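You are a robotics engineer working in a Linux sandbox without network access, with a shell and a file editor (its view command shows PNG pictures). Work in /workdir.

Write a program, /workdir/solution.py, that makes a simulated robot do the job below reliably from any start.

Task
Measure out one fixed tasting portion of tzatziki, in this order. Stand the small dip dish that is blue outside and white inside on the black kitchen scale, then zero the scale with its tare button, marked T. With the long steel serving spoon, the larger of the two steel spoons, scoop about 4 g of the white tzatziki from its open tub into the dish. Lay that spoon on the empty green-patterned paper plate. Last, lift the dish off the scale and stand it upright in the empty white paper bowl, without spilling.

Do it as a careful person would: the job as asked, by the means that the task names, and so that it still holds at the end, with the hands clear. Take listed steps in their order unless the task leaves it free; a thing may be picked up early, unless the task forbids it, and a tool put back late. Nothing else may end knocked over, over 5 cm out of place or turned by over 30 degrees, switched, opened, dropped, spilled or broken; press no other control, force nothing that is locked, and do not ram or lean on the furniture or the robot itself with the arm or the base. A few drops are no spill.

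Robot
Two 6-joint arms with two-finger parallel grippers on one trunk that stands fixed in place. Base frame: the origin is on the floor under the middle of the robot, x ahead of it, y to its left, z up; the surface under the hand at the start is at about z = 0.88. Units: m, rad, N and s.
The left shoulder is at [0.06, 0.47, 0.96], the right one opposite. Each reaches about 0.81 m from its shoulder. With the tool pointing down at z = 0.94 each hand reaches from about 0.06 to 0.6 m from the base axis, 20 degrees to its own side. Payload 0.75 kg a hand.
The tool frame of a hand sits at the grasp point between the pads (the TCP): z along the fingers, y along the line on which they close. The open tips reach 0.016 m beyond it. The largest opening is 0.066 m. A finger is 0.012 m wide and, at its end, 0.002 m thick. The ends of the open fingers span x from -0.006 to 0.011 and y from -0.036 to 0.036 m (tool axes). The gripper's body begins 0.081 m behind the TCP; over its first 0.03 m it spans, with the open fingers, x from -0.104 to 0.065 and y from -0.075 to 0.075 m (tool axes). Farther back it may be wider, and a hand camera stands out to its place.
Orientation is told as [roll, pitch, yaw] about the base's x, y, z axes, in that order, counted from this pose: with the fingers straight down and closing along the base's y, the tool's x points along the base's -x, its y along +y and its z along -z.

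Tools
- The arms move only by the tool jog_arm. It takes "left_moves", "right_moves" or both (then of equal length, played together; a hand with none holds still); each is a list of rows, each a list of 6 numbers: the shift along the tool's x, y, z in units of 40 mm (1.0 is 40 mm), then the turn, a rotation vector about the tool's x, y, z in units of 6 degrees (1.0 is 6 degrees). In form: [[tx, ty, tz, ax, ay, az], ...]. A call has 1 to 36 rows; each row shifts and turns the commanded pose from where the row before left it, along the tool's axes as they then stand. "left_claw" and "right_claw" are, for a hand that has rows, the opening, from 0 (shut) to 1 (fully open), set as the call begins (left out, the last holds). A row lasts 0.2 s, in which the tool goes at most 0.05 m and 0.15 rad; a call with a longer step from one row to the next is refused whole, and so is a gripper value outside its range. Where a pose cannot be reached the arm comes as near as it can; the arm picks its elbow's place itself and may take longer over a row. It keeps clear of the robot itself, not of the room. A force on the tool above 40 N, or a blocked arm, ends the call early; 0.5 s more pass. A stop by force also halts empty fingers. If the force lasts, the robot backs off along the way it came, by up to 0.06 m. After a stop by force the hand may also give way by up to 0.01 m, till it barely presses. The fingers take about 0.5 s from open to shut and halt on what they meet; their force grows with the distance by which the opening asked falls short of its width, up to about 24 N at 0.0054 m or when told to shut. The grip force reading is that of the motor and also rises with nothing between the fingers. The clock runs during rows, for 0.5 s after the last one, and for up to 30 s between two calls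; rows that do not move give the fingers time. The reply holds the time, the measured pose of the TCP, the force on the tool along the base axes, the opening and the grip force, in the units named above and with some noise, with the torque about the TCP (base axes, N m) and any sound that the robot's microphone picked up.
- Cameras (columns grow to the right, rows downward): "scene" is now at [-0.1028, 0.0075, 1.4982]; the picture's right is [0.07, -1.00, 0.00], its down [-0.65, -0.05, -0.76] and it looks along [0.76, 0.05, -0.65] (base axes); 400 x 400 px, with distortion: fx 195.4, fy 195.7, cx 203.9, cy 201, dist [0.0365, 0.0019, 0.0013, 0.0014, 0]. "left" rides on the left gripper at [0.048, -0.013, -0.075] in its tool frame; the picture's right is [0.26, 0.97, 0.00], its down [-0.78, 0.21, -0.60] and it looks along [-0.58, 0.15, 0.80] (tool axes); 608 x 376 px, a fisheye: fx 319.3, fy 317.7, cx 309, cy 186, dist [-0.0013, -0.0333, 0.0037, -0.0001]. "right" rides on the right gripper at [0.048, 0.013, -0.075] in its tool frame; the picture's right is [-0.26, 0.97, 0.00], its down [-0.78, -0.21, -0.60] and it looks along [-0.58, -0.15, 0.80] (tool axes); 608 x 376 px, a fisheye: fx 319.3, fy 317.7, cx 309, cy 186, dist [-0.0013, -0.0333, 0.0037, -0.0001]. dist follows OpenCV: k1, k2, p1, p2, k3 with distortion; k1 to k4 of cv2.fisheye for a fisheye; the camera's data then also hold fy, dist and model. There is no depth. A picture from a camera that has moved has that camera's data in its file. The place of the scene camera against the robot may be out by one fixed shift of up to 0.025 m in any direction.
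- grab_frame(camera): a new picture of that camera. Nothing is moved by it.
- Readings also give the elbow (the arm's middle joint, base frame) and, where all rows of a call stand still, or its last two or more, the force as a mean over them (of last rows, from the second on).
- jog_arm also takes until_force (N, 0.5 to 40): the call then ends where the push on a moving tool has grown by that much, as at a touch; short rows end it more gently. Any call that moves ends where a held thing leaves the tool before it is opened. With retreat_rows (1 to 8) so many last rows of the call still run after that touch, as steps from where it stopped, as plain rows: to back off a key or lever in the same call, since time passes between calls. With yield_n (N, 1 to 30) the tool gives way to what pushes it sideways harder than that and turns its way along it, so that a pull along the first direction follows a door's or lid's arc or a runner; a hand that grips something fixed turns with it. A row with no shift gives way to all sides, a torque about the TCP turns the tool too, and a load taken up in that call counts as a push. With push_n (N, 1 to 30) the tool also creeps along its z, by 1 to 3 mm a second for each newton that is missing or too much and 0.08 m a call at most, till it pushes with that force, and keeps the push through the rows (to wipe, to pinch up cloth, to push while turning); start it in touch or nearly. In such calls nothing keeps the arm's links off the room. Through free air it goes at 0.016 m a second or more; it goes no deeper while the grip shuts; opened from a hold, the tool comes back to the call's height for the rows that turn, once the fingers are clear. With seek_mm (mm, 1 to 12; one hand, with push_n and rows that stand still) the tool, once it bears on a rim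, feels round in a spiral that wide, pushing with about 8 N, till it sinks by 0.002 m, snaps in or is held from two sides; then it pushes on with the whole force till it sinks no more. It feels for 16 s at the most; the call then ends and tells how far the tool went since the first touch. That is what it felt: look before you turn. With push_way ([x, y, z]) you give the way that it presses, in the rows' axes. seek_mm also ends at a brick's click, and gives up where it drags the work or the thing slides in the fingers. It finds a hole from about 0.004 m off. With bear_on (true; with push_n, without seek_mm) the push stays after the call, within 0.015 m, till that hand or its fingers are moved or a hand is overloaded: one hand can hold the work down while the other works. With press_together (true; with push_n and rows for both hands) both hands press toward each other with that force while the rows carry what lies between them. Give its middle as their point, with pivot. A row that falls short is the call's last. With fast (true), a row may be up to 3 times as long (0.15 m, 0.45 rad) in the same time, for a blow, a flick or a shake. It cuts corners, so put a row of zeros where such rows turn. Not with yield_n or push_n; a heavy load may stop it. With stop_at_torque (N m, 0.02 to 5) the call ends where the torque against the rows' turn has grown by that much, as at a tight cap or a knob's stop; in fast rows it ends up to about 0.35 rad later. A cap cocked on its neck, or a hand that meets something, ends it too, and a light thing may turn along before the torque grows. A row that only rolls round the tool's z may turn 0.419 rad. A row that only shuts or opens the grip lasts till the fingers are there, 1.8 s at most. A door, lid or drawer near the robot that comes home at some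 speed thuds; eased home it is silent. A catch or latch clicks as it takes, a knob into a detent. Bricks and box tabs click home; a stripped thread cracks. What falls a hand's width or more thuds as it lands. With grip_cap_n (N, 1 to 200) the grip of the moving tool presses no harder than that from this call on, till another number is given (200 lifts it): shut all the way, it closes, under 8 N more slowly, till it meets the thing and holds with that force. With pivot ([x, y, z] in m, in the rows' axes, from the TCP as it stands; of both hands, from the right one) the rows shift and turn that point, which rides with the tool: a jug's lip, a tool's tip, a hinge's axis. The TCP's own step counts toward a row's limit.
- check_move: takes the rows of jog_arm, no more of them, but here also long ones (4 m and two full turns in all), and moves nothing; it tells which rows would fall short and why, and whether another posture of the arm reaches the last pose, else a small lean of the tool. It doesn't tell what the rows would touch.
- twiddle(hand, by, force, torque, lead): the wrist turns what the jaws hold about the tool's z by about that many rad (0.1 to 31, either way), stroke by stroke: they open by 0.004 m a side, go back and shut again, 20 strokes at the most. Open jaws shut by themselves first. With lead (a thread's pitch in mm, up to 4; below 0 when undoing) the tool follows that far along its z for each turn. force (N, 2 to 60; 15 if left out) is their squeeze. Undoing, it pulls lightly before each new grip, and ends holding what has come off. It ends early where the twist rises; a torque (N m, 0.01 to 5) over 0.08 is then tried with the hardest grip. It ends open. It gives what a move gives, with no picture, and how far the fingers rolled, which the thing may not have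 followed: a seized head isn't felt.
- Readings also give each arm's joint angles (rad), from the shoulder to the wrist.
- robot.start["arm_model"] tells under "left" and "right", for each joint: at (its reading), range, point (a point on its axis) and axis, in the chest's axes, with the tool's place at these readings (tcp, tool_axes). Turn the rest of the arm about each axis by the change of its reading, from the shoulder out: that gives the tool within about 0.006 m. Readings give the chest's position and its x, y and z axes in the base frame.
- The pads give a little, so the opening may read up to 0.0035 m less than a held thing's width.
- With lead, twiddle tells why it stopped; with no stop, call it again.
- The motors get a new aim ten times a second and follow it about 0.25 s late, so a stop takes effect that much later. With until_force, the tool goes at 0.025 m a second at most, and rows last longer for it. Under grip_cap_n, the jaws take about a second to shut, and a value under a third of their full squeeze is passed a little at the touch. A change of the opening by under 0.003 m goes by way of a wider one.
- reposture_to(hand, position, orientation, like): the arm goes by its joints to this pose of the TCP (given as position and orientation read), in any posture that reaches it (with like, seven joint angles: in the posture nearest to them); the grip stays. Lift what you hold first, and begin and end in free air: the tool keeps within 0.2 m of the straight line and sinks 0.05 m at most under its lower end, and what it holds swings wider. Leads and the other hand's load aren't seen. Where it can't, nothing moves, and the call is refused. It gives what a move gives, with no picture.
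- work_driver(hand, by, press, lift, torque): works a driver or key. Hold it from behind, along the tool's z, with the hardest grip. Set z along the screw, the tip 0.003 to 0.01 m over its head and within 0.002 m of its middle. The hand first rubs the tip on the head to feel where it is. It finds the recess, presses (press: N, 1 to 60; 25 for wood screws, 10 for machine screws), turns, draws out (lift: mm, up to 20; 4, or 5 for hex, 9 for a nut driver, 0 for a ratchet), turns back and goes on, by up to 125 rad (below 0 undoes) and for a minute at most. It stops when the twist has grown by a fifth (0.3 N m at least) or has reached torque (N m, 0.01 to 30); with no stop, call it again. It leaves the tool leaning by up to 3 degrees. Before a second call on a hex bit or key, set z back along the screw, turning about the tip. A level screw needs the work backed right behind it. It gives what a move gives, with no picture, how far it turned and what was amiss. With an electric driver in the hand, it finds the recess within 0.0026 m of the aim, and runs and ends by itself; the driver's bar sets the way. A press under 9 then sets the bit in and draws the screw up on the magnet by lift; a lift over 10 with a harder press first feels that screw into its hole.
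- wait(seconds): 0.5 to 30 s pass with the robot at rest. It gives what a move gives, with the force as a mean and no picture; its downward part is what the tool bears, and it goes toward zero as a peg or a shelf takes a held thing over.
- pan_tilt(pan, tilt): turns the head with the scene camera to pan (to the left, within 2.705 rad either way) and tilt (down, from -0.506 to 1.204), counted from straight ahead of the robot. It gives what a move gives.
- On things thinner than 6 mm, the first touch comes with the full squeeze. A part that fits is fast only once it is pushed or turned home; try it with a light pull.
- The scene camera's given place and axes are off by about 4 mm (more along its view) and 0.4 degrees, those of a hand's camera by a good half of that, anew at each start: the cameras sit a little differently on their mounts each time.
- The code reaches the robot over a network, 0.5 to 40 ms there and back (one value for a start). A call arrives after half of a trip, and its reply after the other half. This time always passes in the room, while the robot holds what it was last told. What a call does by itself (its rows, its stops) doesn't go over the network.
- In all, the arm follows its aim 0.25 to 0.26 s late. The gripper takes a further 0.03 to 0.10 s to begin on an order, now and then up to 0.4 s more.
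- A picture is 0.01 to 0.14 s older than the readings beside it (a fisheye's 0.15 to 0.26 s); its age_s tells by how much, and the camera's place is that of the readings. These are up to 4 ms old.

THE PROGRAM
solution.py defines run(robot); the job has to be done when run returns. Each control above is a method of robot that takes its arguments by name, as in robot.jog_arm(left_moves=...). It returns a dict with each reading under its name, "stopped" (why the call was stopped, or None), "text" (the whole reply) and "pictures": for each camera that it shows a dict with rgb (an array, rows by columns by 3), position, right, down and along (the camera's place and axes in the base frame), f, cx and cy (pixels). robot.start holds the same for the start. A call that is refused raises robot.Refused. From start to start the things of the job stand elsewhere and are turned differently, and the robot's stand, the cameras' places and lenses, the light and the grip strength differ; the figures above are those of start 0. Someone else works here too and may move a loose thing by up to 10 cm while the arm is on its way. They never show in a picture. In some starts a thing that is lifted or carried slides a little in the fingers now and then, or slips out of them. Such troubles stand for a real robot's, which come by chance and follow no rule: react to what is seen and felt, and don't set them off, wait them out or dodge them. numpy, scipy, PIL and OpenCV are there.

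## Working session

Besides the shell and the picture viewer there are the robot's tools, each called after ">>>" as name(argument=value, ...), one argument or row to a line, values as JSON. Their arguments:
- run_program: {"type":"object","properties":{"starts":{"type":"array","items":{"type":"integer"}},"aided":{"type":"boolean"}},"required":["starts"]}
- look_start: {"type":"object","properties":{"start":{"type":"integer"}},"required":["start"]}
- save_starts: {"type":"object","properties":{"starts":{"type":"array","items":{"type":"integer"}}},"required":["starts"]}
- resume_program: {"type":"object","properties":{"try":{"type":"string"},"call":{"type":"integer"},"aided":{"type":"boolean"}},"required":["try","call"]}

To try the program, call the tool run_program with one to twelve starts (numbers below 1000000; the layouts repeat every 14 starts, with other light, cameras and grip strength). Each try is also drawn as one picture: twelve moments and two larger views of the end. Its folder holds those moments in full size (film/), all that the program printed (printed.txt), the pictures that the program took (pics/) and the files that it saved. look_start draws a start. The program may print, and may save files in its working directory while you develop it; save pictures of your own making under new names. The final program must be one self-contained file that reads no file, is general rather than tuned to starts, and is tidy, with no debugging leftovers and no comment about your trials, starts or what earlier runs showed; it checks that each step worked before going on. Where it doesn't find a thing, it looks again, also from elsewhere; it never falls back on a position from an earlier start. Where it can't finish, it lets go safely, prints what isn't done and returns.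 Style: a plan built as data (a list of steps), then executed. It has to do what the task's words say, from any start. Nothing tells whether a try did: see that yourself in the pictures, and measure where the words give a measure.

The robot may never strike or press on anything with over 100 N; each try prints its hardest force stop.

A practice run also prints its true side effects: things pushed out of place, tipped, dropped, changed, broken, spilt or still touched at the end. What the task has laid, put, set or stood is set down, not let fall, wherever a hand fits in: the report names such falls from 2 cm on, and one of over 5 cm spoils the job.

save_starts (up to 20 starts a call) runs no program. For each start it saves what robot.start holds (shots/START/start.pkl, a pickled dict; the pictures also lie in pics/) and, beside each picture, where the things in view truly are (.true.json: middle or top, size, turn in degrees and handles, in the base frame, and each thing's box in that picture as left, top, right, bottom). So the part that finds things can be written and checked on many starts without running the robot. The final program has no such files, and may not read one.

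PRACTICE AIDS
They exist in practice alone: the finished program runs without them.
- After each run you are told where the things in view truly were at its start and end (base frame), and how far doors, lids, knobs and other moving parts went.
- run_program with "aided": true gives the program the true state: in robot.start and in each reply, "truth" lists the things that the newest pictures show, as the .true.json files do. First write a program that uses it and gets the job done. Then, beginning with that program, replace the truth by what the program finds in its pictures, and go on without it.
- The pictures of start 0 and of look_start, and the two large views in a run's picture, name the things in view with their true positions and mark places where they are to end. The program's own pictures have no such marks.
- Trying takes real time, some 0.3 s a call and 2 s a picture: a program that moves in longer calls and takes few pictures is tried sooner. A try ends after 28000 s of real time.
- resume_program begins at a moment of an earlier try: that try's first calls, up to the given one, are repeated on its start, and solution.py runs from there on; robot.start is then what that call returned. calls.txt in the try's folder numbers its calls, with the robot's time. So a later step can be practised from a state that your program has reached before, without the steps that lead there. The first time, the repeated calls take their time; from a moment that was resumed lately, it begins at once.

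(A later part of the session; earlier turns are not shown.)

```bash
cd /workdir/dev && ls ../runs/050_start5/pics | tail -8 && python3 - <<'E'
import cv2,numpy as np,glob
rows=[]
for n,idx in ((5,[0,2,4,6]),(1,[0,1,2,4]),(7,[0,4,6,7])):
    fs=sorted(glob.glob(f'/workdir/runs/050_start{n}/pics/*left.png')); k={5:7,1:5,7:8}[n]; fs=fs[-k:]
    ims=[cv2.resize(np.uint8(255*(cv2.imread(fs[i])[60:260,270:390]/255.)**.6),None,fx=2.4,fy=2.4,interpolation=cv2.INTER_CUBIC) for i in idx]
    rows.append(np.hstack(ims))
cv2.imwrite('/workdir/view/a.png',np.vstack(rows))
E
```

```text
051_left.json
051_left.png
065_left.json
065_left.png
069_left.json
069_left.png
075_left.json
075_left.png
```

View /workdir/view/a.png

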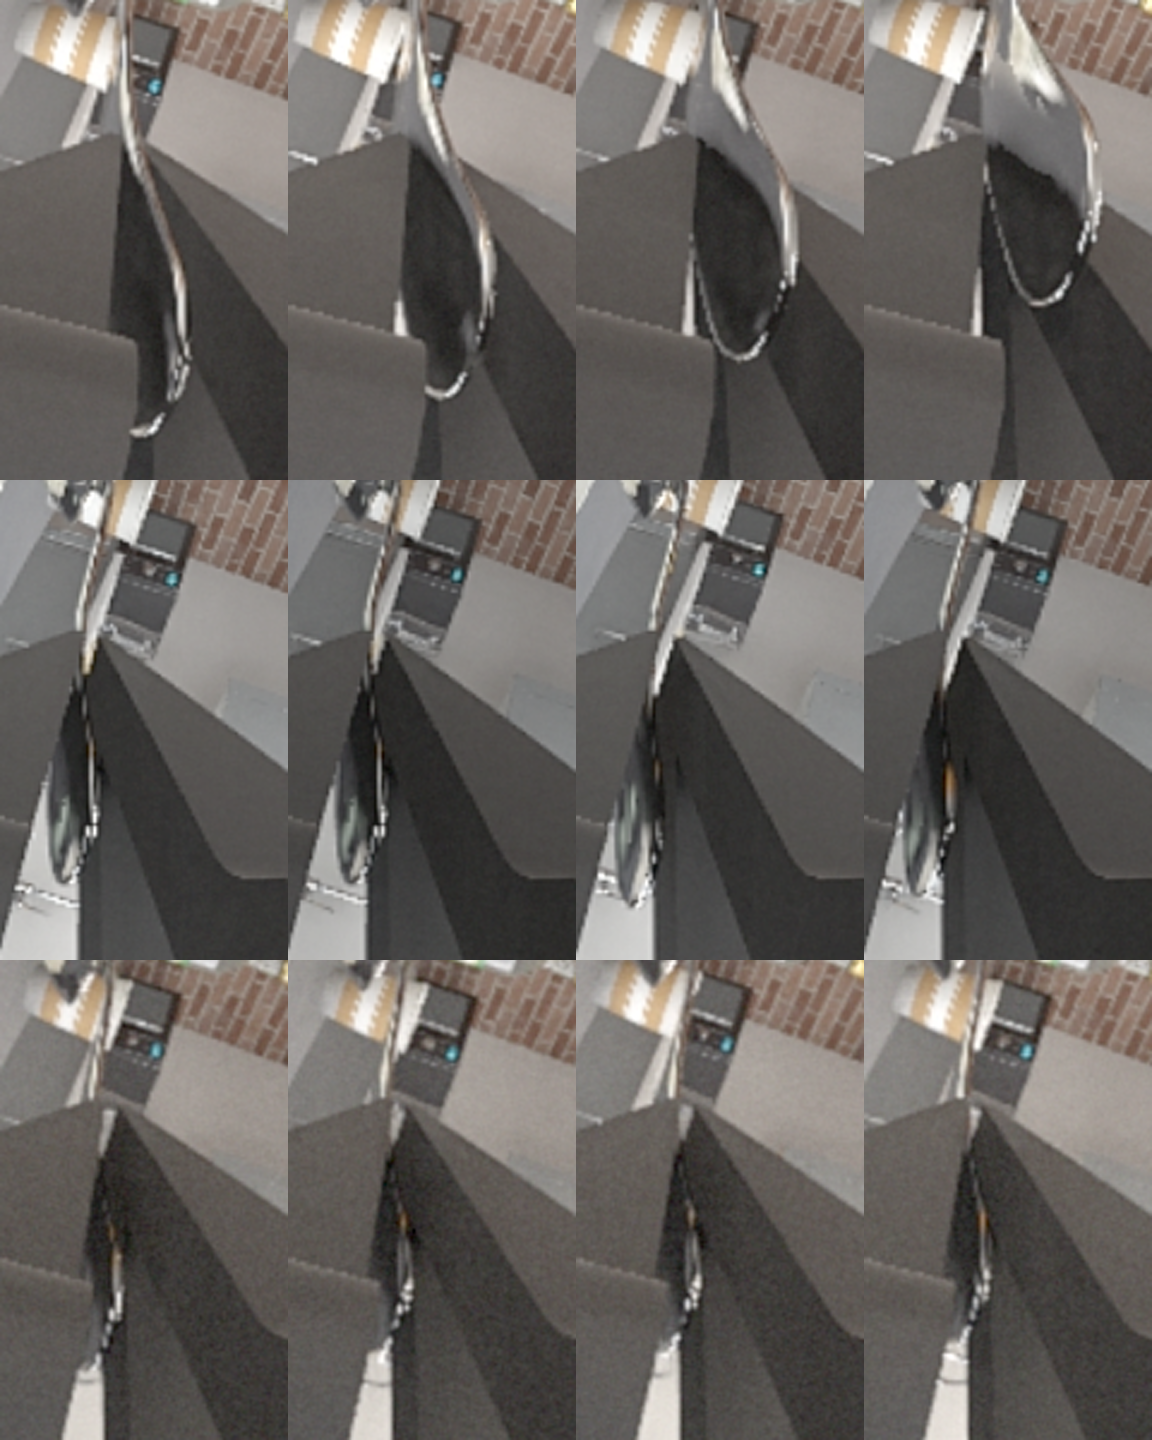

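```bash
cd /workdir/dev/src; wc -l *; cat a_base.py b_shapes.py c_picture.py
```

```text
  108 a_base.py
  130 b_shapes.py
  183 c_picture.py
  242 d_world.py
   52 e_display.py
  144 f_body.py
  559 g_job.py
 1418 total
import itertools

import cv2
import numpy as np

HANDS = ("left", "right")
TABLE = 0.88
UP = np.array([0.0, 0.0, 1.0])


class Trouble(Exception):
    """A step did not work."""


# ---------------------------------------------------------------- poses (4 x 4 matrices)

def unit(v):
    return v / (np.linalg.norm(v, axis=-1, keepdims=True) + 1e-12)


def turn(vector):
    return cv2.Rodrigues(np.array(vector, float))[0]


def about(axis, degrees):
    return turn(np.eye(3)["xyz".index(axis)] * np.radians(degrees))


def pose(rotation=np.eye(3), position=(0, 0, 0)):
    matrix = np.eye(4)
    matrix[:3, :3], matrix[:3, 3] = rotation, position
    return matrix


def pose_of_axes(axes, position):
    u, _, v = np.linalg.svd(np.array(axes, float).T)
    return pose(u @ v, position)


def inverse(frame):
    return pose(frame[:3, :3].T, -frame[:3, :3].T @ frame[:3, 3])


def carry(frame, points):
    return np.asarray(points) @ frame[:3, :3].T + frame[:3, 3]


def shifted(frame, shift):
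    return pose(frame[:3, :3], frame[:3, 3] + shift)


def nudged(frame, twist):
    """The frame turned about its own origin by twist[:3] and shifted by twist[3:]."""
    return pose(turn(twist[:3]) @ frame[:3, :3], frame[:3, 3] + twist[3:])


def twist_between(start, end):
    rotation = cv2.Rodrigues(end[:3, :3] @ start[:3, :3].T)[0].ravel()
    return np.r_[rotation, end[:3, 3] - start[:3, 3]]


def gap(one, other):
    """How far apart two poses are, in metres; a turn counts with a lever of 0.15 m."""
    return np.linalg.norm(twist_between(one, other) * [0.15, 0.15, 0.15, 1, 1, 1])


def bearing(vector):
    return np.degrees(np.arctan2(vector[1], vector[0]))


def spread(degrees, metres):
    """Standard deviations of a twist."""
    return np.r_[np.radians(degrees) * np.ones(3), np.array(metres) * np.ones(3)]


class Chain:
    """Kinematics of one arm, from the model that the robot gives."""

    def __init__(self, model, chest):
        self.used = [i for i, axis in enumerate(model["axis"]) if any(axis)]
        self.home = np.array(model["at"])[self.used]
        self.limits = np.array(model["range"])[self.used].T
        self.points = np.array(model["point"])[self.used] + chest
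        self.axes = unit(np.array(model["axis"])[self.used])
        self.tool = pose_of_axes(model["tool_axes"], np.array(model["tcp"]) + chest)

    def forward(self, joints):
        """The tool's pose, and a point on and the direction of each joint's axis."""
        frame, points, axes = np.eye(4), [], []
        for point, axis, angle in zip(self.points, self.axes, joints - self.home):
            points.append(carry(frame, point))
            axes.append(frame[:3, :3] @ axis)
            rotation = turn(axis * angle)
            frame = frame @ pose(rotation, point - rotation @ point)
        return frame @ self.tool, np.array(points), np.array(axes)

    def solve(self, goal, joints):
        """Joint angles near the given ones that reach the goal, or None."""
        weights = np.array([0.2, 0.2, 0.2, 1, 1, 1])
        for _ in range(30):
            tool, points, axes = self.forward(joints)
            error = twist_between(tool, goal) * weights
            if np.linalg.norm(error) < 1e-4:
                return joints
            slope = (np.hstack([axes, np.cross(axes, tool[:3, 3] - points)]) * weights).T
            step = np.linalg.solve(slope.T @ slope + 1e-5 * np.eye(6), slope.T @ error)
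            joints = np.clip(joints + step * min(1, 0.4 / np.abs(step).max()), *self.limits)
        return None


# ---------------------------------------------------------------- what the things look like
# Sizes are in mm, from the middle of a thing's foot; x runs away from its user.

BRIGHT, DARK, SHINY = 1, -1, 0


def rings(*radii_and_heights, at=(0, 0)):
    angles = np.linspace(0, 2 * np.pi, 96, endpoint=False)
    return np.vstack([np.c_[at[0] + r * np.cos(angles), at[1] + r * np.sin(angles), np.full(96, z)]
                      for r, z in radii_and_heights]) / 1000


def slab(middle, half_x, half_y, corner, *heights):
    return np.vstack([rings(*[(corner, z) for z in heights],
                            at=(middle + i * (half_x - corner), j * (half_y - corner)))
                      for i in (-1, 1) for j in (-1, 1)])


def resampled(line, lengths, count):
    """Evenly spaced points of a polyline, and its direction at them."""
    along = np.r_[0, np.cumsum(lengths)]
    at = np.linspace(0, along[-1], count + 1)
    marks = np.stack([np.interp(at, along, column) for column in line.T], 1)
    middles = np.stack([np.interp((at[1:] + at[:-1]) / 2, along, column) for column in line.T], 1)
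    return middles, np.diff(marks, axis=0)


class Solid:
    """A convex part: its outline is the hull of a cloud of points."""

    def __init__(self, tone, count, cloud):
        self.tone, self.count, self.cloud = tone, count, cloud

    def outline(self, eye):
        ahead = unit(self.cloud.mean(0) - eye)
        right = unit(np.cross(ahead, [0.01, 0.02, 1]))
        seen = (self.cloud - eye) @ np.array([right, np.cross(ahead, right), ahead]).T
        flat = seen[:, :2] / np.maximum(seen[:, 2:], 0.005)
        ring = cv2.convexHull(np.float32(flat * 1000), returnPoints=False).ravel()
        ring = np.r_[ring, ring[0]]
        points, ways = resampled(self.cloud[ring], np.linalg.norm(np.diff(flat[ring], axis=0), axis=1), self.count)
        return points, unit(np.cross(ways, points - eye))


class Edge:
    """A part's edge, given as a polyline with the part on its left as seen from above."""

    def __init__(self, tone, count, line):
        self.tone, self.count, self.line = tone, count, np.array(line) / 1000

    def outline(self, eye):
        points, ways = resampled(self.line, np.linalg.norm(np.diff(self.line, axis=0), axis=1), self.count)
        return points, unit(np.cross(ways, eye - points))


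def spoon_bowl():
    x, y, _ = rings(*[(1000 * share, 0) for share in (1, 0.85, 0.6, 0.3)]).T
    return np.c_[93.7 + 39.3 * x, 28.4 * y * (1 - 0.06 * x), 1.8 + 1.4 * x + 16.2 * np.hypot(x, y) ** 1.65] / 1000


def spoon_handle():
    side = np.array([(-134.3, 2, 1.4), (-131.3, 6.4, 1.4), (-125, 8.1, 1.4), (-110, 8, 1.3), (-90, 8, 2), (-60, 7.2, 6.5),
                     (-30, 5.8, 11.6), (0, 4.6, 16.1), (30, 3.8, 20.3), (50, 5, 19.5)])
    return np.vstack([side[::-1], side * [1, -1, 1]])


def finger_edges(hand):
    far = np.array([(19.1, 34.8, -20), (8.1, 33.1, 16.9), (-2, 33, 16.5), (-9.6, 33, -20)])
    near = np.array([(20.6, 35, -20), (9, 32.8, 15.5), (-2, 33, 16.7), (-5.2, 33, -20)])
    one, other = (far, near) if hand == "left" else (near, far)
    return [Edge(DARK, 40, one), Edge(DARK, 40, other[::-1] * [1, -1, 1])]


SHAPES = {
    "plate": [Solid(BRIGHT, 120, rings((128.8, 20)))],
    "bowl": [Solid(BRIGHT, 100, rings((90.2, 38.9), (86.7, 42.2), (58, 0)))],
    "tub": [Solid(BRIGHT, 80, rings((55.2, 66.8), (55.2, 63.5), (47.1, 0.9)))],
    "dish": [Solid(BRIGHT, 80, rings((41.4, 29.8)))],
    "scale": [Solid(DARK, 70, slab(0, 109.9, 84, 18, 6.9, 16.3)), Solid(BRIGHT, 40, slab(-85.6, 12.2, 30.2, 0.3, 17.7))],
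    "spoon": [Solid(SHINY, 36, spoon_bowl()), Edge(SHINY, 70, spoon_handle())],
    "left fingers": finger_edges("left"),
    "right fingers": finger_edges("right"),
}
THINGS = ("plate", "bowl", "tub", "dish", "scale", "spoon")
ROUND = ("plate", "bowl", "tub", "dish")
LEAST_SUPPORT = {"plate": 0.8, "bowl": 0.8, "tub": 0.7, "dish": 0.8, "scale": 0.6, "spoon": 0.6}    # of the outline


def pale(r, g, b):
    return np.minimum(r, b) > 0.3


def black(r, g, b):
    return g < -0.15


def plain(r, g, b):
    return (np.abs(g) < 0.2) & (np.abs(r - b) < 0.15)


def steel(r, g, b):
    return (g > 0.15) & (np.abs(r - b) < 0.35)


# For each thing: a place on it (None: around it), its colour against the ground, and the least share of that colour.
COLOURS = {
    "plate": [(rings((30, 2), (70, 2)), pale, 0.7)],
    "bowl": [(rings((84, 41)), pale, 0.7), (rings((45, 2)), pale, 0.6)],
    "tub": [(rings((20, 44), (40, 44), (35, 10)), pale, 0.7)],
    "dish": [(rings((15, 28), (33, 28)), pale, 0.6)],
    "scale": [(slab(18, 65, 65, 50, 18), black, 0.4)],
    "spoon": [(None, plain, 0.55), (spoon_handle() * [1, 0.6, 1] / 1000, steel, 0.25), (spoon_bowl(), steel, 0.25)],
}

# Pixels that a hand's own fingers cover in the left camera, shut and open.
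FINGER_COVER = np.array([
    [[(311, 117), (195, 164), (110, 150), (55, 376), (290, 376), (305, 150)],
     [(311, 117), (452, 218), (535, 235), (600, 376), (305, 376), (305, 150)]],
    [[(206, 94), (50, 139), (-20, 150), (-60, 376), (98, 376), (203, 124)],
     [(409, 142), (560, 241), (620, 262), (680, 376), (426, 376), (398, 166)]]])
FULL_OPENING = 0.066


def outline(name, frame):
    """Points, outward normals and tones of a thing's outline, in its own axes; frame is its pose in the camera."""
    parts = [part.outline(inverse(frame)[:3, 3]) for part in SHAPES[name]]
    tones = np.concatenate([np.full(part.count, part.tone) for part in SHAPES[name]])
    return np.vstack([p[0] for p in parts]), np.vstack([p[1] for p in parts]), tones


# ---------------------------------------------------------------- finding outlines in a picture

class Sighting:
    """A thing's pose in a camera; misfit + weights @ (twist from that pose) is white noise."""

    def __init__(self, name, frame, weights, misfit, support):
        self.name, self.frame, self.weights, self.misfit, self.support = name, frame, weights, misfit, support


class Picture:
    DIRECTIONS = 12

    def __init__(self, data):
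        self.data = data
        self.rgb = cv2.GaussianBlur(np.float32(data["rgb"]), (0, 0), 0.6)
        self.white = self.rgb.min(2)
        self.height, self.width = self.white.shape
        self.free = np.zeros(self.white.shape, np.uint8)
        radius = 330 if data["model"] == "fisheye" else 1000
        cv2.circle(self.free, (round(data["cx"]), round(data["cy"])), radius, 1, -1)
        cv2.rectangle(self.free, (0, 0), (self.width - 1, self.height - 1), 0, 5)
        level = np.log(cv2.GaussianBlur(self.white, (0, 0), 0.6) + 15)
        self.slope = np.dstack([cv2.Sobel(level, cv2.CV_32F, 1 - i, i, scale=1 / 8) for i in (0, 1)])
        self.distances = None
        self.random = np.random.default_rng(0)

    def pixels(self, points):
        """Where points given in the camera's axes show."""
        x, y, z = np.moveaxis(points, -1, 0)
        k = self.data["dist"]
        if self.data["model"] == "fisheye":
            radius = np.hypot(x, y) + 1e-9
            angle = np.arctan2(radius, z)
            s = np.minimum(angle * angle, 2)
            gain = angle * (1 + s * (k[0] + s * (k[1] + s * (k[2] + s * k[3])))) / radius
            x, y = x * gain, y * gain
        else:
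            x, y = x / np.maximum(z, 0.05), y / np.maximum(z, 0.05)
            s = x * x + y * y
            gain = 1 + s * (k[0] + s * (k[1] + s * k[4]))
            x, y = (x * gain + 2 * k[2] * x * y + k[3] * (s + 2 * x * x),
                    y * gain + 2 * k[3] * x * y + k[2] * (s + 2 * y * y))
        return np.stack([self.data["f"] * x + self.data["cx"], self.data["fy"] * y + self.data["cy"]], -1)

    def cells(self, pixels):
        return (np.clip(pixels[..., 1] + 0.5, 0, self.height - 1).astype(int),
                np.clip(pixels[..., 0] + 0.5, 0, self.width - 1).astype(int))

    @staticmethod
    def sample(image, pixels):
        grid = np.float32(pixels).reshape(len(pixels), -1, 2)
        values = cv2.remap(image, grid, None, cv2.INTER_LINEAR, borderMode=cv2.BORDER_REPLICATE)
        return values.reshape(pixels.shape[:-1] + image.shape[2:])

    def cover_fingers(self, hand, opening):
        shut, wide = FINGER_COVER
        for corners in shut + (wide - shut) * opening / FULL_OPENING:
            if hand == "right":
                corners[:, 0] = 2 * self.data["cx"] - corners[:, 0]
            cv2.fillPoly(self.free, [np.int32(corners)], 0)
            cv2.polylines(self.free, [np.int32(corners)], True, 0, 14)

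    def cover_link(self, start, end, radius):
        for point in np.linspace(start, end, 12):
            distance = np.linalg.norm(point)
            if point[2] > 0.3 * distance > 0.3 * radius:
                middle = np.int32(self.pixels(point)).tolist()
                cv2.circle(self.free, middle, int(self.data["f"] * radius / distance), 0, -1)

    def in_view(self, name, frame):
        """The share of a thing's outline that the camera can see."""
        return self.free[self.cells(self.pixels(carry(frame, outline(name, frame)[0])))].mean()

    def edge_distances(self):
        """For each direction, the distance to the nearest edge that darkens that way; then the same for either way."""
        if self.distances is None:
            gx, gy = np.moveaxis(np.int16(self.slope * 1000), -1, 0)
            edges = cv2.Canny(gx.copy(), gy.copy(), 30, 50, L2gradient=True) > 0
            rows, columns = np.nonzero(edges)
            angles = np.arctan2(-1.0 * gy[edges], -1.0 * gx[edges])
            maps = []
            for direction in np.arange(self.DIRECTIONS) * 2 * np.pi / self.DIRECTIONS:
                chosen = np.cos(angles - direction) > 0.88
                blank = np.ones(edges.shape, np.uint8)
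                blank[rows[chosen], columns[chosen]] = 0
                maps.append(cv2.distanceTransform(blank, cv2.DIST_L2, 3))
            maps = np.array(maps)
            self.distances = np.vstack([maps, np.minimum(maps, np.roll(maps, self.DIRECTIONS // 2, 0))])
        return self.distances

    def scores(self, name, frame, twists, slack, dark_ground=False):
        """How well the outline meets edges within slack pixels, for each twist of the frame."""
        points, normals, tones = (part[::3] for part in outline(name, frame))
        part_ends = -(np.cumsum([-part.count for part in SHAPES[name]]) // 3)
        arms = np.float32(np.vstack([points, points + 3e-4 * normals]) @ frame[:3, :3].T)
        result = []
        for batch in np.array_split(np.float32(twists), 1 + len(twists) // 4000):
            angle = np.linalg.norm(batch[:, None, :3], axis=2, keepdims=True) + 1e-9
            axis = batch[:, None, :3] / angle
            swung = np.cross(axis, arms)
            moved = arms + np.sin(angle) * swung + (1 - np.cos(angle)) * np.cross(axis, swung)
            on, off = np.split(self.pixels(moved + batch[:, None, 3:] + np.float32(frame[:3, 3])), 2, axis=1)
            way = np.arctan2(off[..., 1] - on[..., 1], off[..., 0] - on[..., 0]) + np.pi * (tones == DARK)
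            layer = np.rint(way * self.DIRECTIONS / (2 * np.pi)).astype(int) % self.DIRECTIONS
            cells = self.cells(on)
            near = self.edge_distances()[(layer + self.DIRECTIONS * (tones == SHINY) * (not dark_ground), *cells)]
            met = np.where(self.free[cells], np.maximum(0, 1 - (near / slack) ** 2), 0.3)
            result.append(np.mean([part.mean(1) for part in np.split(met, part_ends[:-1], axis=1)], axis=0))
        return np.concatenate(result)

    def slopes(self, frame, points):
        """Pixels moved per unit of twist, for each point."""
        base = self.pixels(carry(frame, points))
        return np.stack([self.pixels(carry(nudged(frame, step), points)) - base for step in 1e-5 * np.eye(6)], -1) / 1e-5

    def edges_near(self, name, frame, reach):
        """The outline's points, their slopes across it, their offsets to an edge, and which are seen and matched."""
        points, normals, tones = outline(name, frame)
        at = self.pixels(carry(frame, points))
        across = unit(self.pixels(carry(frame, points + 1e-4 * normals)) - at)
        steps = np.arange(-reach - 1.5, reach + 1.51, 0.5)
        values = self.sample(self.white, at[:, None] + across[:, None] * steps[:, None])
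        fall = values[:, :-4] - values[:, 4:]
        fall = np.where(tones[:, None] == SHINY, np.abs(fall), fall * tones[:, None])
        peaks = (fall[:, 1:-1] >= fall[:, :-2]) & (fall[:, 1:-1] > fall[:, 2:])
        best = np.argmax(fall[:, 1:-1] * peaks * np.exp(-(steps[3:-3] / reach) ** 2), 1)
        each = np.arange(len(at))
        before, top, after = (fall[each, best + i] for i in range(3))
        offsets = steps[best + 3] + 0.25 * np.clip((after - before) / (2 * top - before - after + 1e-6), -1, 1)
        slope = self.sample(self.slope, at + across * offsets[:, None])
        square_on = np.abs(np.sum(slope * across, 1)) > np.maximum(0.025, 0.85 * np.linalg.norm(slope, axis=1))
        seen = self.free[self.cells(at)] > 0
        matched = seen & square_on & peaks[each, best] & (top > 0)
        return np.einsum("ni,nik->nk", across, self.slopes(frame, points)), offsets, tones, seen, matched

    def fit(self, name, expected, root, guess):
        """Snaps the outline onto edges, from guess; root maps white noise to twists around the expected pose."""
        blur = np.hypot(0.35, 0.0003 * self.data["f"] / np.linalg.norm(expected[:3, 3]))
        for reach in (4, 3, 3, 2, 2):
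            frame = nudged(expected, root @ guess)
            slopes, offsets, tones, seen, matched = self.edges_near(name, frame, reach * max(1, blur))
            noise = blur * np.where(tones == SHINY, 1.6, 1)
            weights = matched / noise / np.sqrt(1 + (offsets / noise / reach) ** 2) / np.sqrt(len(tones) / 20)
            rows = np.c_[0.3 * tones, slopes, -offsets] * weights[:, None]
            reduced = np.linalg.qr(np.vstack([rows, np.eye(8)[0]]), mode="r")[1:7, 1:]
            gain = reduced[:, :6] @ root
            guess = guess - np.linalg.solve(gain.T @ gain + np.eye(6), gain.T @ reduced[:, 6] + guess)
        support = np.sum(matched & (np.abs(offsets) < 2.5 * noise)) / max(seen.sum(), 0.4 * len(seen))
        return Sighting(name, frame, reduced[:, :6], reduced[:, 6], support)

    def find(self, name, expected, covariance):
        """The best match of a thing's outline within the given uncertainty around its expected pose."""
        root = np.linalg.cholesky(covariance + 1e-12 * np.eye(6))
        points = outline(name, expected)[0]
        moves = self.slopes(expected, points).reshape(-1, 6) @ root / np.sqrt(len(points))
        _, sizes, ways = np.linalg.svd(moves, full_matrices=False)
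        guesses = self.random.normal(size=(int(np.clip(8 * sizes[0] * sizes[1], 600, 5000)), 6)) * 1.3
        for slack in (10, 6, 3.5, 2):
            if slack < max(4, sizes[0]):
                merit = self.scores(name, expected, guesses @ root.T, slack) - 0.004 * np.sum(guesses ** 2, 1)
                kept = guesses[np.argsort(-merit)[:25]]
                scatter = self.random.normal(size=(600, 6)) * np.minimum(0.5, 0.35 * slack / sizes) @ ways
                guesses = np.vstack([kept, np.repeat(kept, 24, 0) + scatter])
        return self.fit(name, expected, root, kept[0])

    def colours(self, frame, points):
        pixels = self.pixels(carry(frame, points))
        seen = self.free[self.cells(pixels)] > 0
        return self.sample(self.rgb, pixels)[seen] + 10 if seen.any() else np.full((1, 3), np.nan)

    def resembles(self, name, frame):
        """Whether the colours within and around an outline are those of the named thing."""
        points, normals, _ = outline(name, frame)
        margin = max(0.008, 4 * np.linalg.norm(frame[:3, 3]) / self.data["f"])
        around = self.colours(frame, points + margin * normals)
        ground = np.median(around, axis=0)
        for place, test, share in COLOURS[name]:
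            shades = np.log((around if place is None else self.colours(frame, place)) / ground)
            if not np.mean(test(*shades.T)) >= share:
                return False
        return True
```

```bash
cd /workdir/dev/src; cat d_world.py e_display.py f_body.py
```

```text
# ---------------------------------------------------------------- where everything is

class World:
    """A Kalman filter over the things' poses, the cameras' mounts and the errors of the joint readings."""

    JOINT_BIAS = np.radians([1.6, 1.3, 1.5, 2.6, 2.6, 2.8])
    JOINT_PLAY = np.radians([0.3, 0.4, 0.45, 0.6, 0.6, 0.6])
    RESTING = spread([0.2, 0.2, 0], [0, 0, 0.0005])
    SLIDE = spread(4, 0.004)

    def __init__(self, start):
        self.chains = {hand: Chain(start["arm_model"][hand], start["chest position"]) for hand in HANDS}
        self.errors = {f"{hand} {kind}": np.zeros(6) for hand in HANDS for kind in ("bias", "play")}
        names = [*self.errors, *SHAPES, "scene camera", "left camera", "right camera"]
        self.block = {name: slice(6 * i, 6 * i + 6) for i, name in enumerate(names)}
        self.covariance = np.zeros((6 * len(names), 6 * len(names)))
        self.parent, self.local, self.joints, self.opening = {}, {}, {}, {}
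        self.read(start)
        self.set_scene_camera(start["pictures"]["scene"])
        for hand in HANDS:
            self.forget(f"{hand} bias", self.JOINT_BIAS)
            self.forget(f"{hand} play", self.JOINT_PLAY)
            mount = inverse(self.pose(hand)) @ self.given_pose(start["pictures"][hand])
            self.place(f"{hand} camera", mount, spread(0.3, 0.002), hand)
            self.place(f"{hand} fingers", np.eye(4), spread(0.05, 0.0002), hand)

    @staticmethod
    def given_pose(data):
        return pose_of_axes([data["right"], data["down"], data["along"]], data["position"])

    def set_scene_camera(self, data):
        self.place("scene camera", self.given_pose(data), spread(0.4, 0.011))

    def forget(self, name, deviations):
        block = self.block[name]
        self.covariance[block], self.covariance[:, block] = 0, 0
        self.loosen(name, deviations)

    def loosen(self, name, deviations):
        self.covariance[self.block[name], self.block[name]] += np.diag(deviations ** 2)

    def place(self, name, frame, deviations, parent=None):
        self.parent[name], self.local[name] = parent, frame
        self.forget(name, deviations)

    def stand(self, name, frame, height, within):
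        """Notes that a thing rests upright near this pose, at the given height."""
        yaw = 0 if name in ROUND else 1.5 * within / 0.003
        self.place(name, pose(about("z", bearing(frame[:3, 0])), [*frame[:2, 3], height]),
                   self.RESTING + spread([0, 0, yaw], [within, within, 0]))

    def hold(self, name, hand, frame):
        """Notes that a thing has this pose in a hand's tool."""
        self.place(name, frame, np.zeros(6), hand)

    def allow_slide(self, name, deviations):
        """Allows that a held thing has turned about the pinch and slid in it."""
        lever = np.eye(6)
        lever[3:, :3] = np.cross(np.eye(3), self.local[name][:3, 3]).T
        self.covariance[self.block[name], self.block[name]] += lever @ np.diag(deviations ** 2) @ lever.T

    def read(self, reply):
        """Takes in new readings; the play of an arm's joints is the less known the farther it has moved."""
        for hand in HANDS:
            joints = np.array(reply[f"{hand}_joint angles"])[self.chains[hand].used]
            travel = np.linalg.norm(joints - self.joints.get(hand, joints))
            if travel > 0.003:
                keep, name = np.exp(-travel / 1.2), f"{hand} play"
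                self.errors[name] *= keep
                self.covariance[self.block[name]] *= keep
                self.covariance[:, self.block[name]] *= keep
                self.loosen(name, self.JOINT_PLAY * np.sqrt(1 - keep ** 2))
            self.joints[hand], self.opening[hand] = joints, reply[f"{hand}_width"]

    def joint_error(self, hand):
        return self.errors[f"{hand} bias"] + self.errors[f"{hand} play"]

    def links(self, hand):
        return self.chains[hand].forward(self.joints[hand] + self.joint_error(hand))

    def pose(self, name):
        if name in HANDS:
            return self.links(name)[0]
        return self.pose(self.parent[name]) @ self.local[name] if name else np.eye(4)

    def position(self, name, point=(0, 0, 0)):
        return carry(self.pose(name), point)

    def motion(self, name, point):
        """The twist of a frame at a point, per unit of each error in the filter."""
        slope = np.zeros((6, len(self.covariance)))
        if name in HANDS:
            _, points, axes = self.links(name)
            for kind in ("bias", "play"):
                slope[:, self.block[f"{name} {kind}"]] = np.hstack([axes, np.cross(axes, point - points)]).T
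        elif name:
            slope = self.motion(self.parent[name], point)
            axes = self.pose(self.parent[name])[:3, :3].T
            slope[:, self.block[name]] = np.block([[axes, np.cross(axes, point - self.position(name))],
                                                   [0 * axes, axes]]).T
        return slope

    def relative(self, name, base):
        """A frame's pose in another one, and its twist there per unit of each error."""
        origin, back = self.position(name), inverse(self.pose(base))
        slope = np.kron(np.eye(2), back[:3, :3]) @ (self.motion(name, origin) - self.motion(base, origin))
        return back @ self.pose(name), slope

    def equations(self, sightings, camera):
        slopes, misfits = [], []
        for sighting in sightings:
            frame, slope = self.relative(sighting.name, camera)
            slopes.append(sighting.weights @ slope)
            misfits.append(sighting.misfit + sighting.weights @ twist_between(sighting.frame, frame))
        slopes = np.vstack(slopes)
        return slopes, np.concatenate(misfits), slopes @ self.covariance @ slopes.T + np.eye(len(slopes))

    def agreeing(self, sightings, camera):
        """Those of the sightings that fit best with each other and with what is known."""
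        if not sightings:
            return []
        _, misfit, scatter = self.equations(sightings, camera)

        def merit(chosen):
            rows = np.repeat(chosen, 6)
            surprise = misfit[rows] @ np.linalg.solve(scatter[rows][:, rows], misfit[rows])
            return sum(30 * s.support for s in itertools.compress(sightings, chosen)) - surprise

        return list(itertools.compress(sightings, max(itertools.product((False, True), repeat=len(sightings)), key=merit)))

    def fuse(self, sightings, camera):
        if not sightings:
            return
        total = np.zeros(len(self.covariance))
        for _ in range(3):
            slope, misfit, scatter = self.equations(sightings, camera)
            gain = np.linalg.solve(scatter, slope @ self.covariance).T
            step = gain @ (slope @ total - misfit) - total
            total += step
            for name in self.errors:
                self.errors[name] += step[self.block[name]]
            for name in self.local:
                self.local[name] = nudged(self.local[name], step[self.block[name]])
        self.covariance -= gain @ slope @ self.covariance
        self.covariance = (self.covariance + self.covariance.T) / 2

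    def picture(self, data, view):
        """The picture, with the parts marked that the robot itself covers."""
        picture, back = Picture(data), inverse(self.pose(f"{view} camera"))
        for hand in HANDS:
            if hand == view:
                picture.cover_fingers(hand, self.opening[hand])
                continue
            tool, points, _ = self.links(hand)
            links = [(points[1], points[2], 0.04), (points[2], points[4], 0.035), (points[4], points[5], 0.04),
                     (*carry(tool, [(0, -0.05, -0.095), (0, 0.05, -0.095)]), 0.033)]
            for y in (-self.opening[hand] / 2, self.opening[hand] / 2):
                links.append((*carry(tool, [(0, y + np.copysign(0.01, y), -0.06), (0, y, 0.005)]), 0.013))
            for start, end, radius in links:
                picture.cover_link(carry(back, start), carry(back, end), radius)
        return picture

    def sight(self, picture, name, camera):
        frame, slope = self.relative(name, camera)
        if picture.in_view(name, frame) > 0.3:
            sighting = picture.find(name, frame, slope @ self.covariance @ slope.T)
            if sighting.support > 0.55:
                return sighting
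        return None

    def notice_slide(self, picture, name, camera):
        """Allows for a slide of a held thing if its outline is then met clearly better."""
        steady, covariance = self.sight(picture, name, camera), self.covariance.copy()
        self.allow_slide(name, self.SLIDE)
        slid = self.sight(picture, name, camera)
        if not slid or slid.support < max(0.68, steady.support + 0.08 if steady else 0):
            self.covariance = covariance

    def observe(self, picture, view, names):
        """Takes in a picture; gives the sightings of those things that are where they were expected."""
        camera, found = f"{view} camera", {}
        names = [name for name in names if name in self.local and not (self.parent[name] and view == "scene")]
        for name in names:
            if self.parent[name] == view:
                self.notice_slide(picture, name, camera)
        for _ in range(2):
            sightings = [self.sight(picture, name, camera) for name in names if name not in found]
            agreeing = self.agreeing([s for s in sightings if s], camera)
            self.fuse(agreeing, camera)
            found.update({s.name: s for s in agreeing})
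            if not agreeing:
                break
        return found

    def observe_fingers(self, picture, hand):
        """Corrects a hand camera's mount by the open fingers' tips; tells whether they showed clearly."""
        name, camera = f"{hand} fingers", f"{hand} camera"
        frame, slope = self.relative(name, camera)
        sighting = Picture(picture.data).find(name, frame, slope @ self.covariance @ slope.T)
        clear = self.agreeing([sighting], camera) if sighting.support > 0.85 else []
        self.fuse(clear, camera)
        return bool(clear)

    def search(self, picture, view, name, middle, reach, height=TABLE):
        """Looks for a resting thing anywhere within reach (x, y) of middle and notes it; tells whether it shows."""
        camera = f"{view} camera"
        eye, back = self.position(camera), inverse(self.pose(camera))
        middle = np.array([*middle[:2], height])
        step = 3 * np.linalg.norm(middle - eye) / picture.data["f"]
        step = max(step, np.sqrt(reach[0] * reach[1]) / 55)
        shifts = np.array(list(itertools.product(*(np.arange(-r, r, step) for r in reach), [0])))
        if name in ROUND:
            yaws = np.radians(bearing((middle + shifts - eye).T) - bearing(middle - eye))
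        else:
            turns = np.arange(-np.pi, np.pi, max(step, 0.009) / 0.09)
            yaws, shifts = np.repeat(turns, len(shifts)), np.tile(shifts, (len(turns), 1))
        twists = np.c_[yaws[:, None] * back[:3, 2], shifts @ back[:3, :3].T]
        slack = 1.2 * step * picture.data["f"] / np.linalg.norm(middle - eye)
        scores = picture.scores(name, back @ pose(position=middle), twists, slack, dark_ground=True)
        before = dict(self.local), dict(self.parent), self.covariance.copy()
        candidates, tries = [], 0
        for _ in range(150):
            best = np.argmax(scores)
            if scores[best] < 0.4 or tries == 8:
                break
            frame = pose(turn(yaws[best] * UP), middle + shifts[best])
            scores[(np.abs(shifts - shifts[best]).max(1) < 1.5 * step) & (np.cos(yaws - yaws[best]) > 0.95)] = 0
            if picture.in_view(name, back @ frame) > 0.6 and picture.resembles(name, back @ frame):
                tries += 1
                self.stand(name, frame, height, step)
                sighting = self.sight(picture, name, camera)
                if sighting and picture.resembles(name, sighting.frame):
                    candidates.append(sighting)
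        self.local, self.parent, self.covariance = before
        best = max(candidates, key=lambda s: s.support, default=None)
        if best is None or best.support < LEAST_SUPPORT[name]:
            return False
        self.stand(name, self.pose(camera) @ best.frame, height, 0.03)
        self.fuse([best], camera)
        return True


# ---------------------------------------------------------------- the scale's display

GLYPHS = {  # strokes, in thirds of a mm from the top middle of a character's place
    "0": [[(0, 10), (6, 12), (10, 20), (11, 29), (10, 38), (6, 46), (0, 48), (-6, 46), (-10, 38), (-11, 29),
           (-10, 20), (-6, 12), (0, 10)]],
    "1": [[(-9, 17), (1, 10), (1, 47)], [(-10, 48), (12, 48)]],
    "2": [[(-10, 18), (-7, 12), (0, 10), (7, 12), (10, 19), (7, 27), (-7, 39), (-11, 48), (12, 48)]],
    "3": [[(-10, 17), (-7, 12), (0, 10), (7, 12), (10, 19), (6, 26), (-2, 28), (7, 30), (11, 38), (7, 46), (0, 48),
           (-8, 46), (-11, 41)]],
    "4": [[(7, 48), (7, 10), (4, 10), (-13, 38), (14, 38)]],
    "5": [[(10, 10), (-8, 10), (-9, 28), (1, 24), (8, 27), (11, 36), (8, 45), (0, 48), (-8, 46), (-11, 41)]],
    "6": [[(9, 15), (6, 11), (0, 10), (-7, 14), (-10, 28), (-8, 43), (0, 48), (8, 44), (11, 36), (8, 27), (1, 25),
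           (-9, 30)]],
    "7": [[(-12, 10), (11, 10), (11, 13), (2, 27), (-2, 38), (-3, 48)]],
    "8": [[(0, 28), (-7, 26), (-10, 19), (-7, 12), (0, 10), (7, 12), (10, 19), (7, 26), (0, 28), (-8, 31), (-11, 38),
           (-8, 46), (0, 48), (8, 46), (11, 38), (8, 31), (0, 28)]],
    "9": [[(-9, 43), (-6, 47), (0, 48), (7, 44), (10, 30), (8, 15), (0, 10), (-8, 14), (-11, 22), (-8, 31), (-1, 33),
           (9, 28)]],
    "g": [[(11, 21), (11, 52), (8, 60), (0, 62), (-9, 58)],
          [(10, 27), (0, 20), (-8, 23), (-12, 34), (-8, 45), (0, 48), (10, 41)]],
}


def ink(levels, blur):
    levels = cv2.GaussianBlur(np.float32(levels), (0, 0), blur)
    return cv2.resize(levels - cv2.GaussianBlur(levels, (0, 0), 10), None, fx=0.5, fy=0.5)


def lettering(grams):
    page, digits = np.full((72, 180), 255, np.uint8), str(grams)
    left = 78 - 17.5 * len(digits)
    for i, character in enumerate(digits + "g"):
        strokes = [np.int32(2 * (np.array(stroke) + (left + 35 * i + 20 * (character == "g"), 0)))
                   for stroke in GLYPHS[character]]
        cv2.polylines(page, strokes, False, 0, 7, cv2.LINE_AA, 1)
    return ink(page, 2.5)[2:-2, 7:-7]


def read_display(picture, frame):
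    """The grams shown by the scale that has this pose in the camera, or None if they aren't clear."""
    across, upward = np.meshgrid(np.linspace(30, -30, 180), np.linspace(12, -12, 72))
    pixels = picture.pixels(carry(frame, np.dstack([upward - 85.6, across, 0 * across + 17.7]) / 1000))
    if picture.free[picture.cells(pixels[:, 20:-20])].mean() < 0.9:
        return None
    levels = picture.sample(np.float32(picture.data["rgb"]).mean(2), pixels)
    shown = np.pad(ink(levels[3:-3, 6:-6], 1), ((4, 4), (0, 0)))
    matches = [cv2.matchTemplate(shown, lettering(grams), cv2.TM_CCOEFF_NORMED).max() for grams in range(100)]
    second, best = np.argsort(matches)[-2:]
    picture.note = levels, best, matches[best], second, matches[second]
    return int(best) if matches[best] > 0.75 and matches[best] - matches[second] > 0.008 else None


# ---------------------------------------------------------------- moving and looking

ROW_TIME = 0.2


def rows_between(start, end):
    twist = twist_between(start, end)
    count = int(max(np.linalg.norm(twist[:3]) / 0.14, np.linalg.norm(twist[3:]) / 0.047)) + 1
    rows = []
    for i in range(count):
        axes = nudged(start, twist * i / count)[:3, :3]
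        rows.append((np.r_[twist[3:] @ axes / 0.04, np.degrees(twist[:3] @ axes) / 6] / count).tolist())
    return rows


class Body:
    """The robot, moved to true poses in spite of its joints' friction and reading errors."""

    FRICTION = np.radians([0.12, 0.85, 0.3, 0.2, 0.2, 0.12])

    def __init__(self, robot):
        self.robot, self.world = robot, World(robot.start)
        self.aim, self.lag, self.side = {}, {}, {}
        self.finger_looks = dict.fromkeys(HANDS, 0)
        for hand in HANDS:
            self.restart_aim(hand)

    def restart_aim(self, hand):
        self.aim[hand] = self.world.chains[hand].forward(self.world.joints[hand])[0]
        self.lag[hand], self.side[hand] = np.zeros(6), np.zeros(6)

    def order(self, hand, control, /, **arguments):
        try:
            reply = control(**arguments)
            self.world.read(reply)
            stopped = reply["stopped"]
            if "out of reach" in reply["text"]:
                self.restart_aim(hand)
        except self.robot.Refused as refusal:
            stopped = str(refusal)
        if stopped:
            self.restart_aim(hand)
            raise Trouble(f"the {hand} arm didn't finish its move ({stopped})")

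    def play(self, hand, rows, **options):
        chain = self.world.chains[hand]
        for first in range(0, len(rows), 36):
            self.order(hand, self.robot.jog_arm, **{f"{hand}_moves": rows[first:first + 36]}, **options)
        aimed = chain.solve(self.aim[hand], self.world.joints[hand])
        if aimed is None:
            self.restart_aim(hand)
        else:
            self.lag[hand] = aimed - self.world.joints[hand]

    def glide(self, hand, goals, grip, speed):
        """Takes the frame that has the pose grip in the tool through the goals, in straight lines."""
        chain, error = self.world.chains[hand], self.world.joint_error(hand)
        joints, here = self.world.joints[hand] + error, self.world.pose(hand) @ grip
        aim, side, rows = self.aim[hand], self.side[hand], []
        lever = 0.2 + np.linalg.norm(grip[:3, 3]) / 2
        for goal in goals:
            twist = twist_between(here, goal)
            count = int(max(np.linalg.norm(twist[3:]), lever * np.linalg.norm(twist[:3])) / (speed * ROW_TIME)) + 1
            for i in range(1, count + 1):
                onward = chain.solve(nudged(here, twist * i / count) @ inverse(grip), joints)
                if onward is None or np.abs(onward - joints).max() > 0.6:
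                    raise Trouble(f"the {hand} arm can't reach there")
                side, joints = np.clip(side + (onward - joints) / 0.002, -1, 1), onward
                lead = self.lag[hand] + (side - self.side[hand]) * self.FRICTION
                last, aim = aim, chain.forward(joints - error + lead)[0]
                rows += rows_between(last, aim)
            here = goal
        self.aim[hand], self.side[hand] = aim, side
        self.play(hand, rows + [[0] * 6])

    def move(self, hand, *goals, grip=np.eye(4), speed=0.15, within=0.02):
        """Glides through the goals and corrects till the last one is met."""
        self.glide(hand, goals, grip, speed)
        for _ in range(4):
            if gap(self.world.pose(hand) @ grip, goals[-1]) < within:
                return
            self.glide(hand, goals[-1:], grip, min(speed, 0.05))
        if gap(self.world.pose(hand) @ grip, goals[-1]) > within + 0.008:
            raise Trouble(f"the {hand} arm fell short")

    def swing(self, hand, goal):
        """Takes an empty hand to a pose that points down: by its joints, if the straight way fails."""
        try:
            self.move(hand, goal)
        except Trouble:
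            chain, like = self.world.chains[hand], np.zeros(7)
            like[chain.used] = chain.solve(goal, chain.home)
            self.order(hand, self.robot.reposture_to, hand=hand, position=goal[:3, 3].tolist(), orientation=[0, 0, 0],
                       like=like.tolist())
            self.restart_aim(hand)

    def set_claw(self, hand, opening):
        self.play(hand, [[0] * 6] * 4, **{f"{hand}_claw": opening})

    def open_wide(self, hand):
        if self.world.opening[hand] < FULL_OPENING - 0.002:
            self.set_claw(hand, 1)

    def wait(self, seconds):
        self.world.read(self.robot.wait(seconds=seconds))

    def strain(self, hand, tools):
        """How near the arm comes to its limits at these tool poses."""
        chain, joints, total = self.world.chains[hand], self.world.joints[hand], 0
        for tool in tools:
            joints = chain.solve(tool, joints)
            if joints is None:
                return np.inf
            points = chain.forward(joints)[1]
            reach = np.linalg.norm(points[4] - points[1])
            room = np.minimum(joints - chain.limits[0], chain.limits[1] - joints)
            excess = np.r_[(reach - 0.53) / 0.025, (0.27 - reach) / 0.04, (0.65 - joints[4]) / 0.15, (0.35 - room) / 0.12]
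            total += np.sum(np.maximum(excess, 0) ** 2)
        return total

    def reaches(self, hand, tool):
        chain = self.world.chains[hand]
        joints = chain.solve(tool, self.world.joints[hand])
        return joints is not None and np.linalg.norm(np.subtract(*chain.forward(joints)[1][[4, 1]])) < 0.585

    def within_reach(self, hand, goal, grip=np.eye(4)):
        """The goal, drawn toward the shoulder as far as the arm's length demands."""
        inward = unit((self.world.chains[hand].points[0] - goal[:3, 3]) * [1, 1, 0])
        nearer = (shifted(goal, distance * inward) for distance in np.arange(0, 0.15, 0.01))
        return next((place for place in nearer if self.reaches(hand, place @ inverse(grip))), goal)

    def easiest(self, hand, tools_at, liked, span):
        """The heading, within span degrees of the liked one, at which the arm is most at ease."""
        return min(liked + np.arange(-span, span + 1, 5.0),
                   key=lambda yaw: self.strain(hand, tools_at(yaw)) + ((yaw - liked) / 20) ** 2)

    def look(self, view, names=THINGS):
        """Takes a picture into the world; gives it and the sightings in it."""
        picture = self.world.picture(self.robot.grab_frame(camera=view)["pictures"][view], view)
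        if view in HANDS and self.finger_looks[view] < 2 and self.world.opening[view] > FULL_OPENING - 0.0005:
            self.finger_looks[view] += self.world.observe_fingers(picture, view)
        return picture, self.world.observe(picture, view, names)
```

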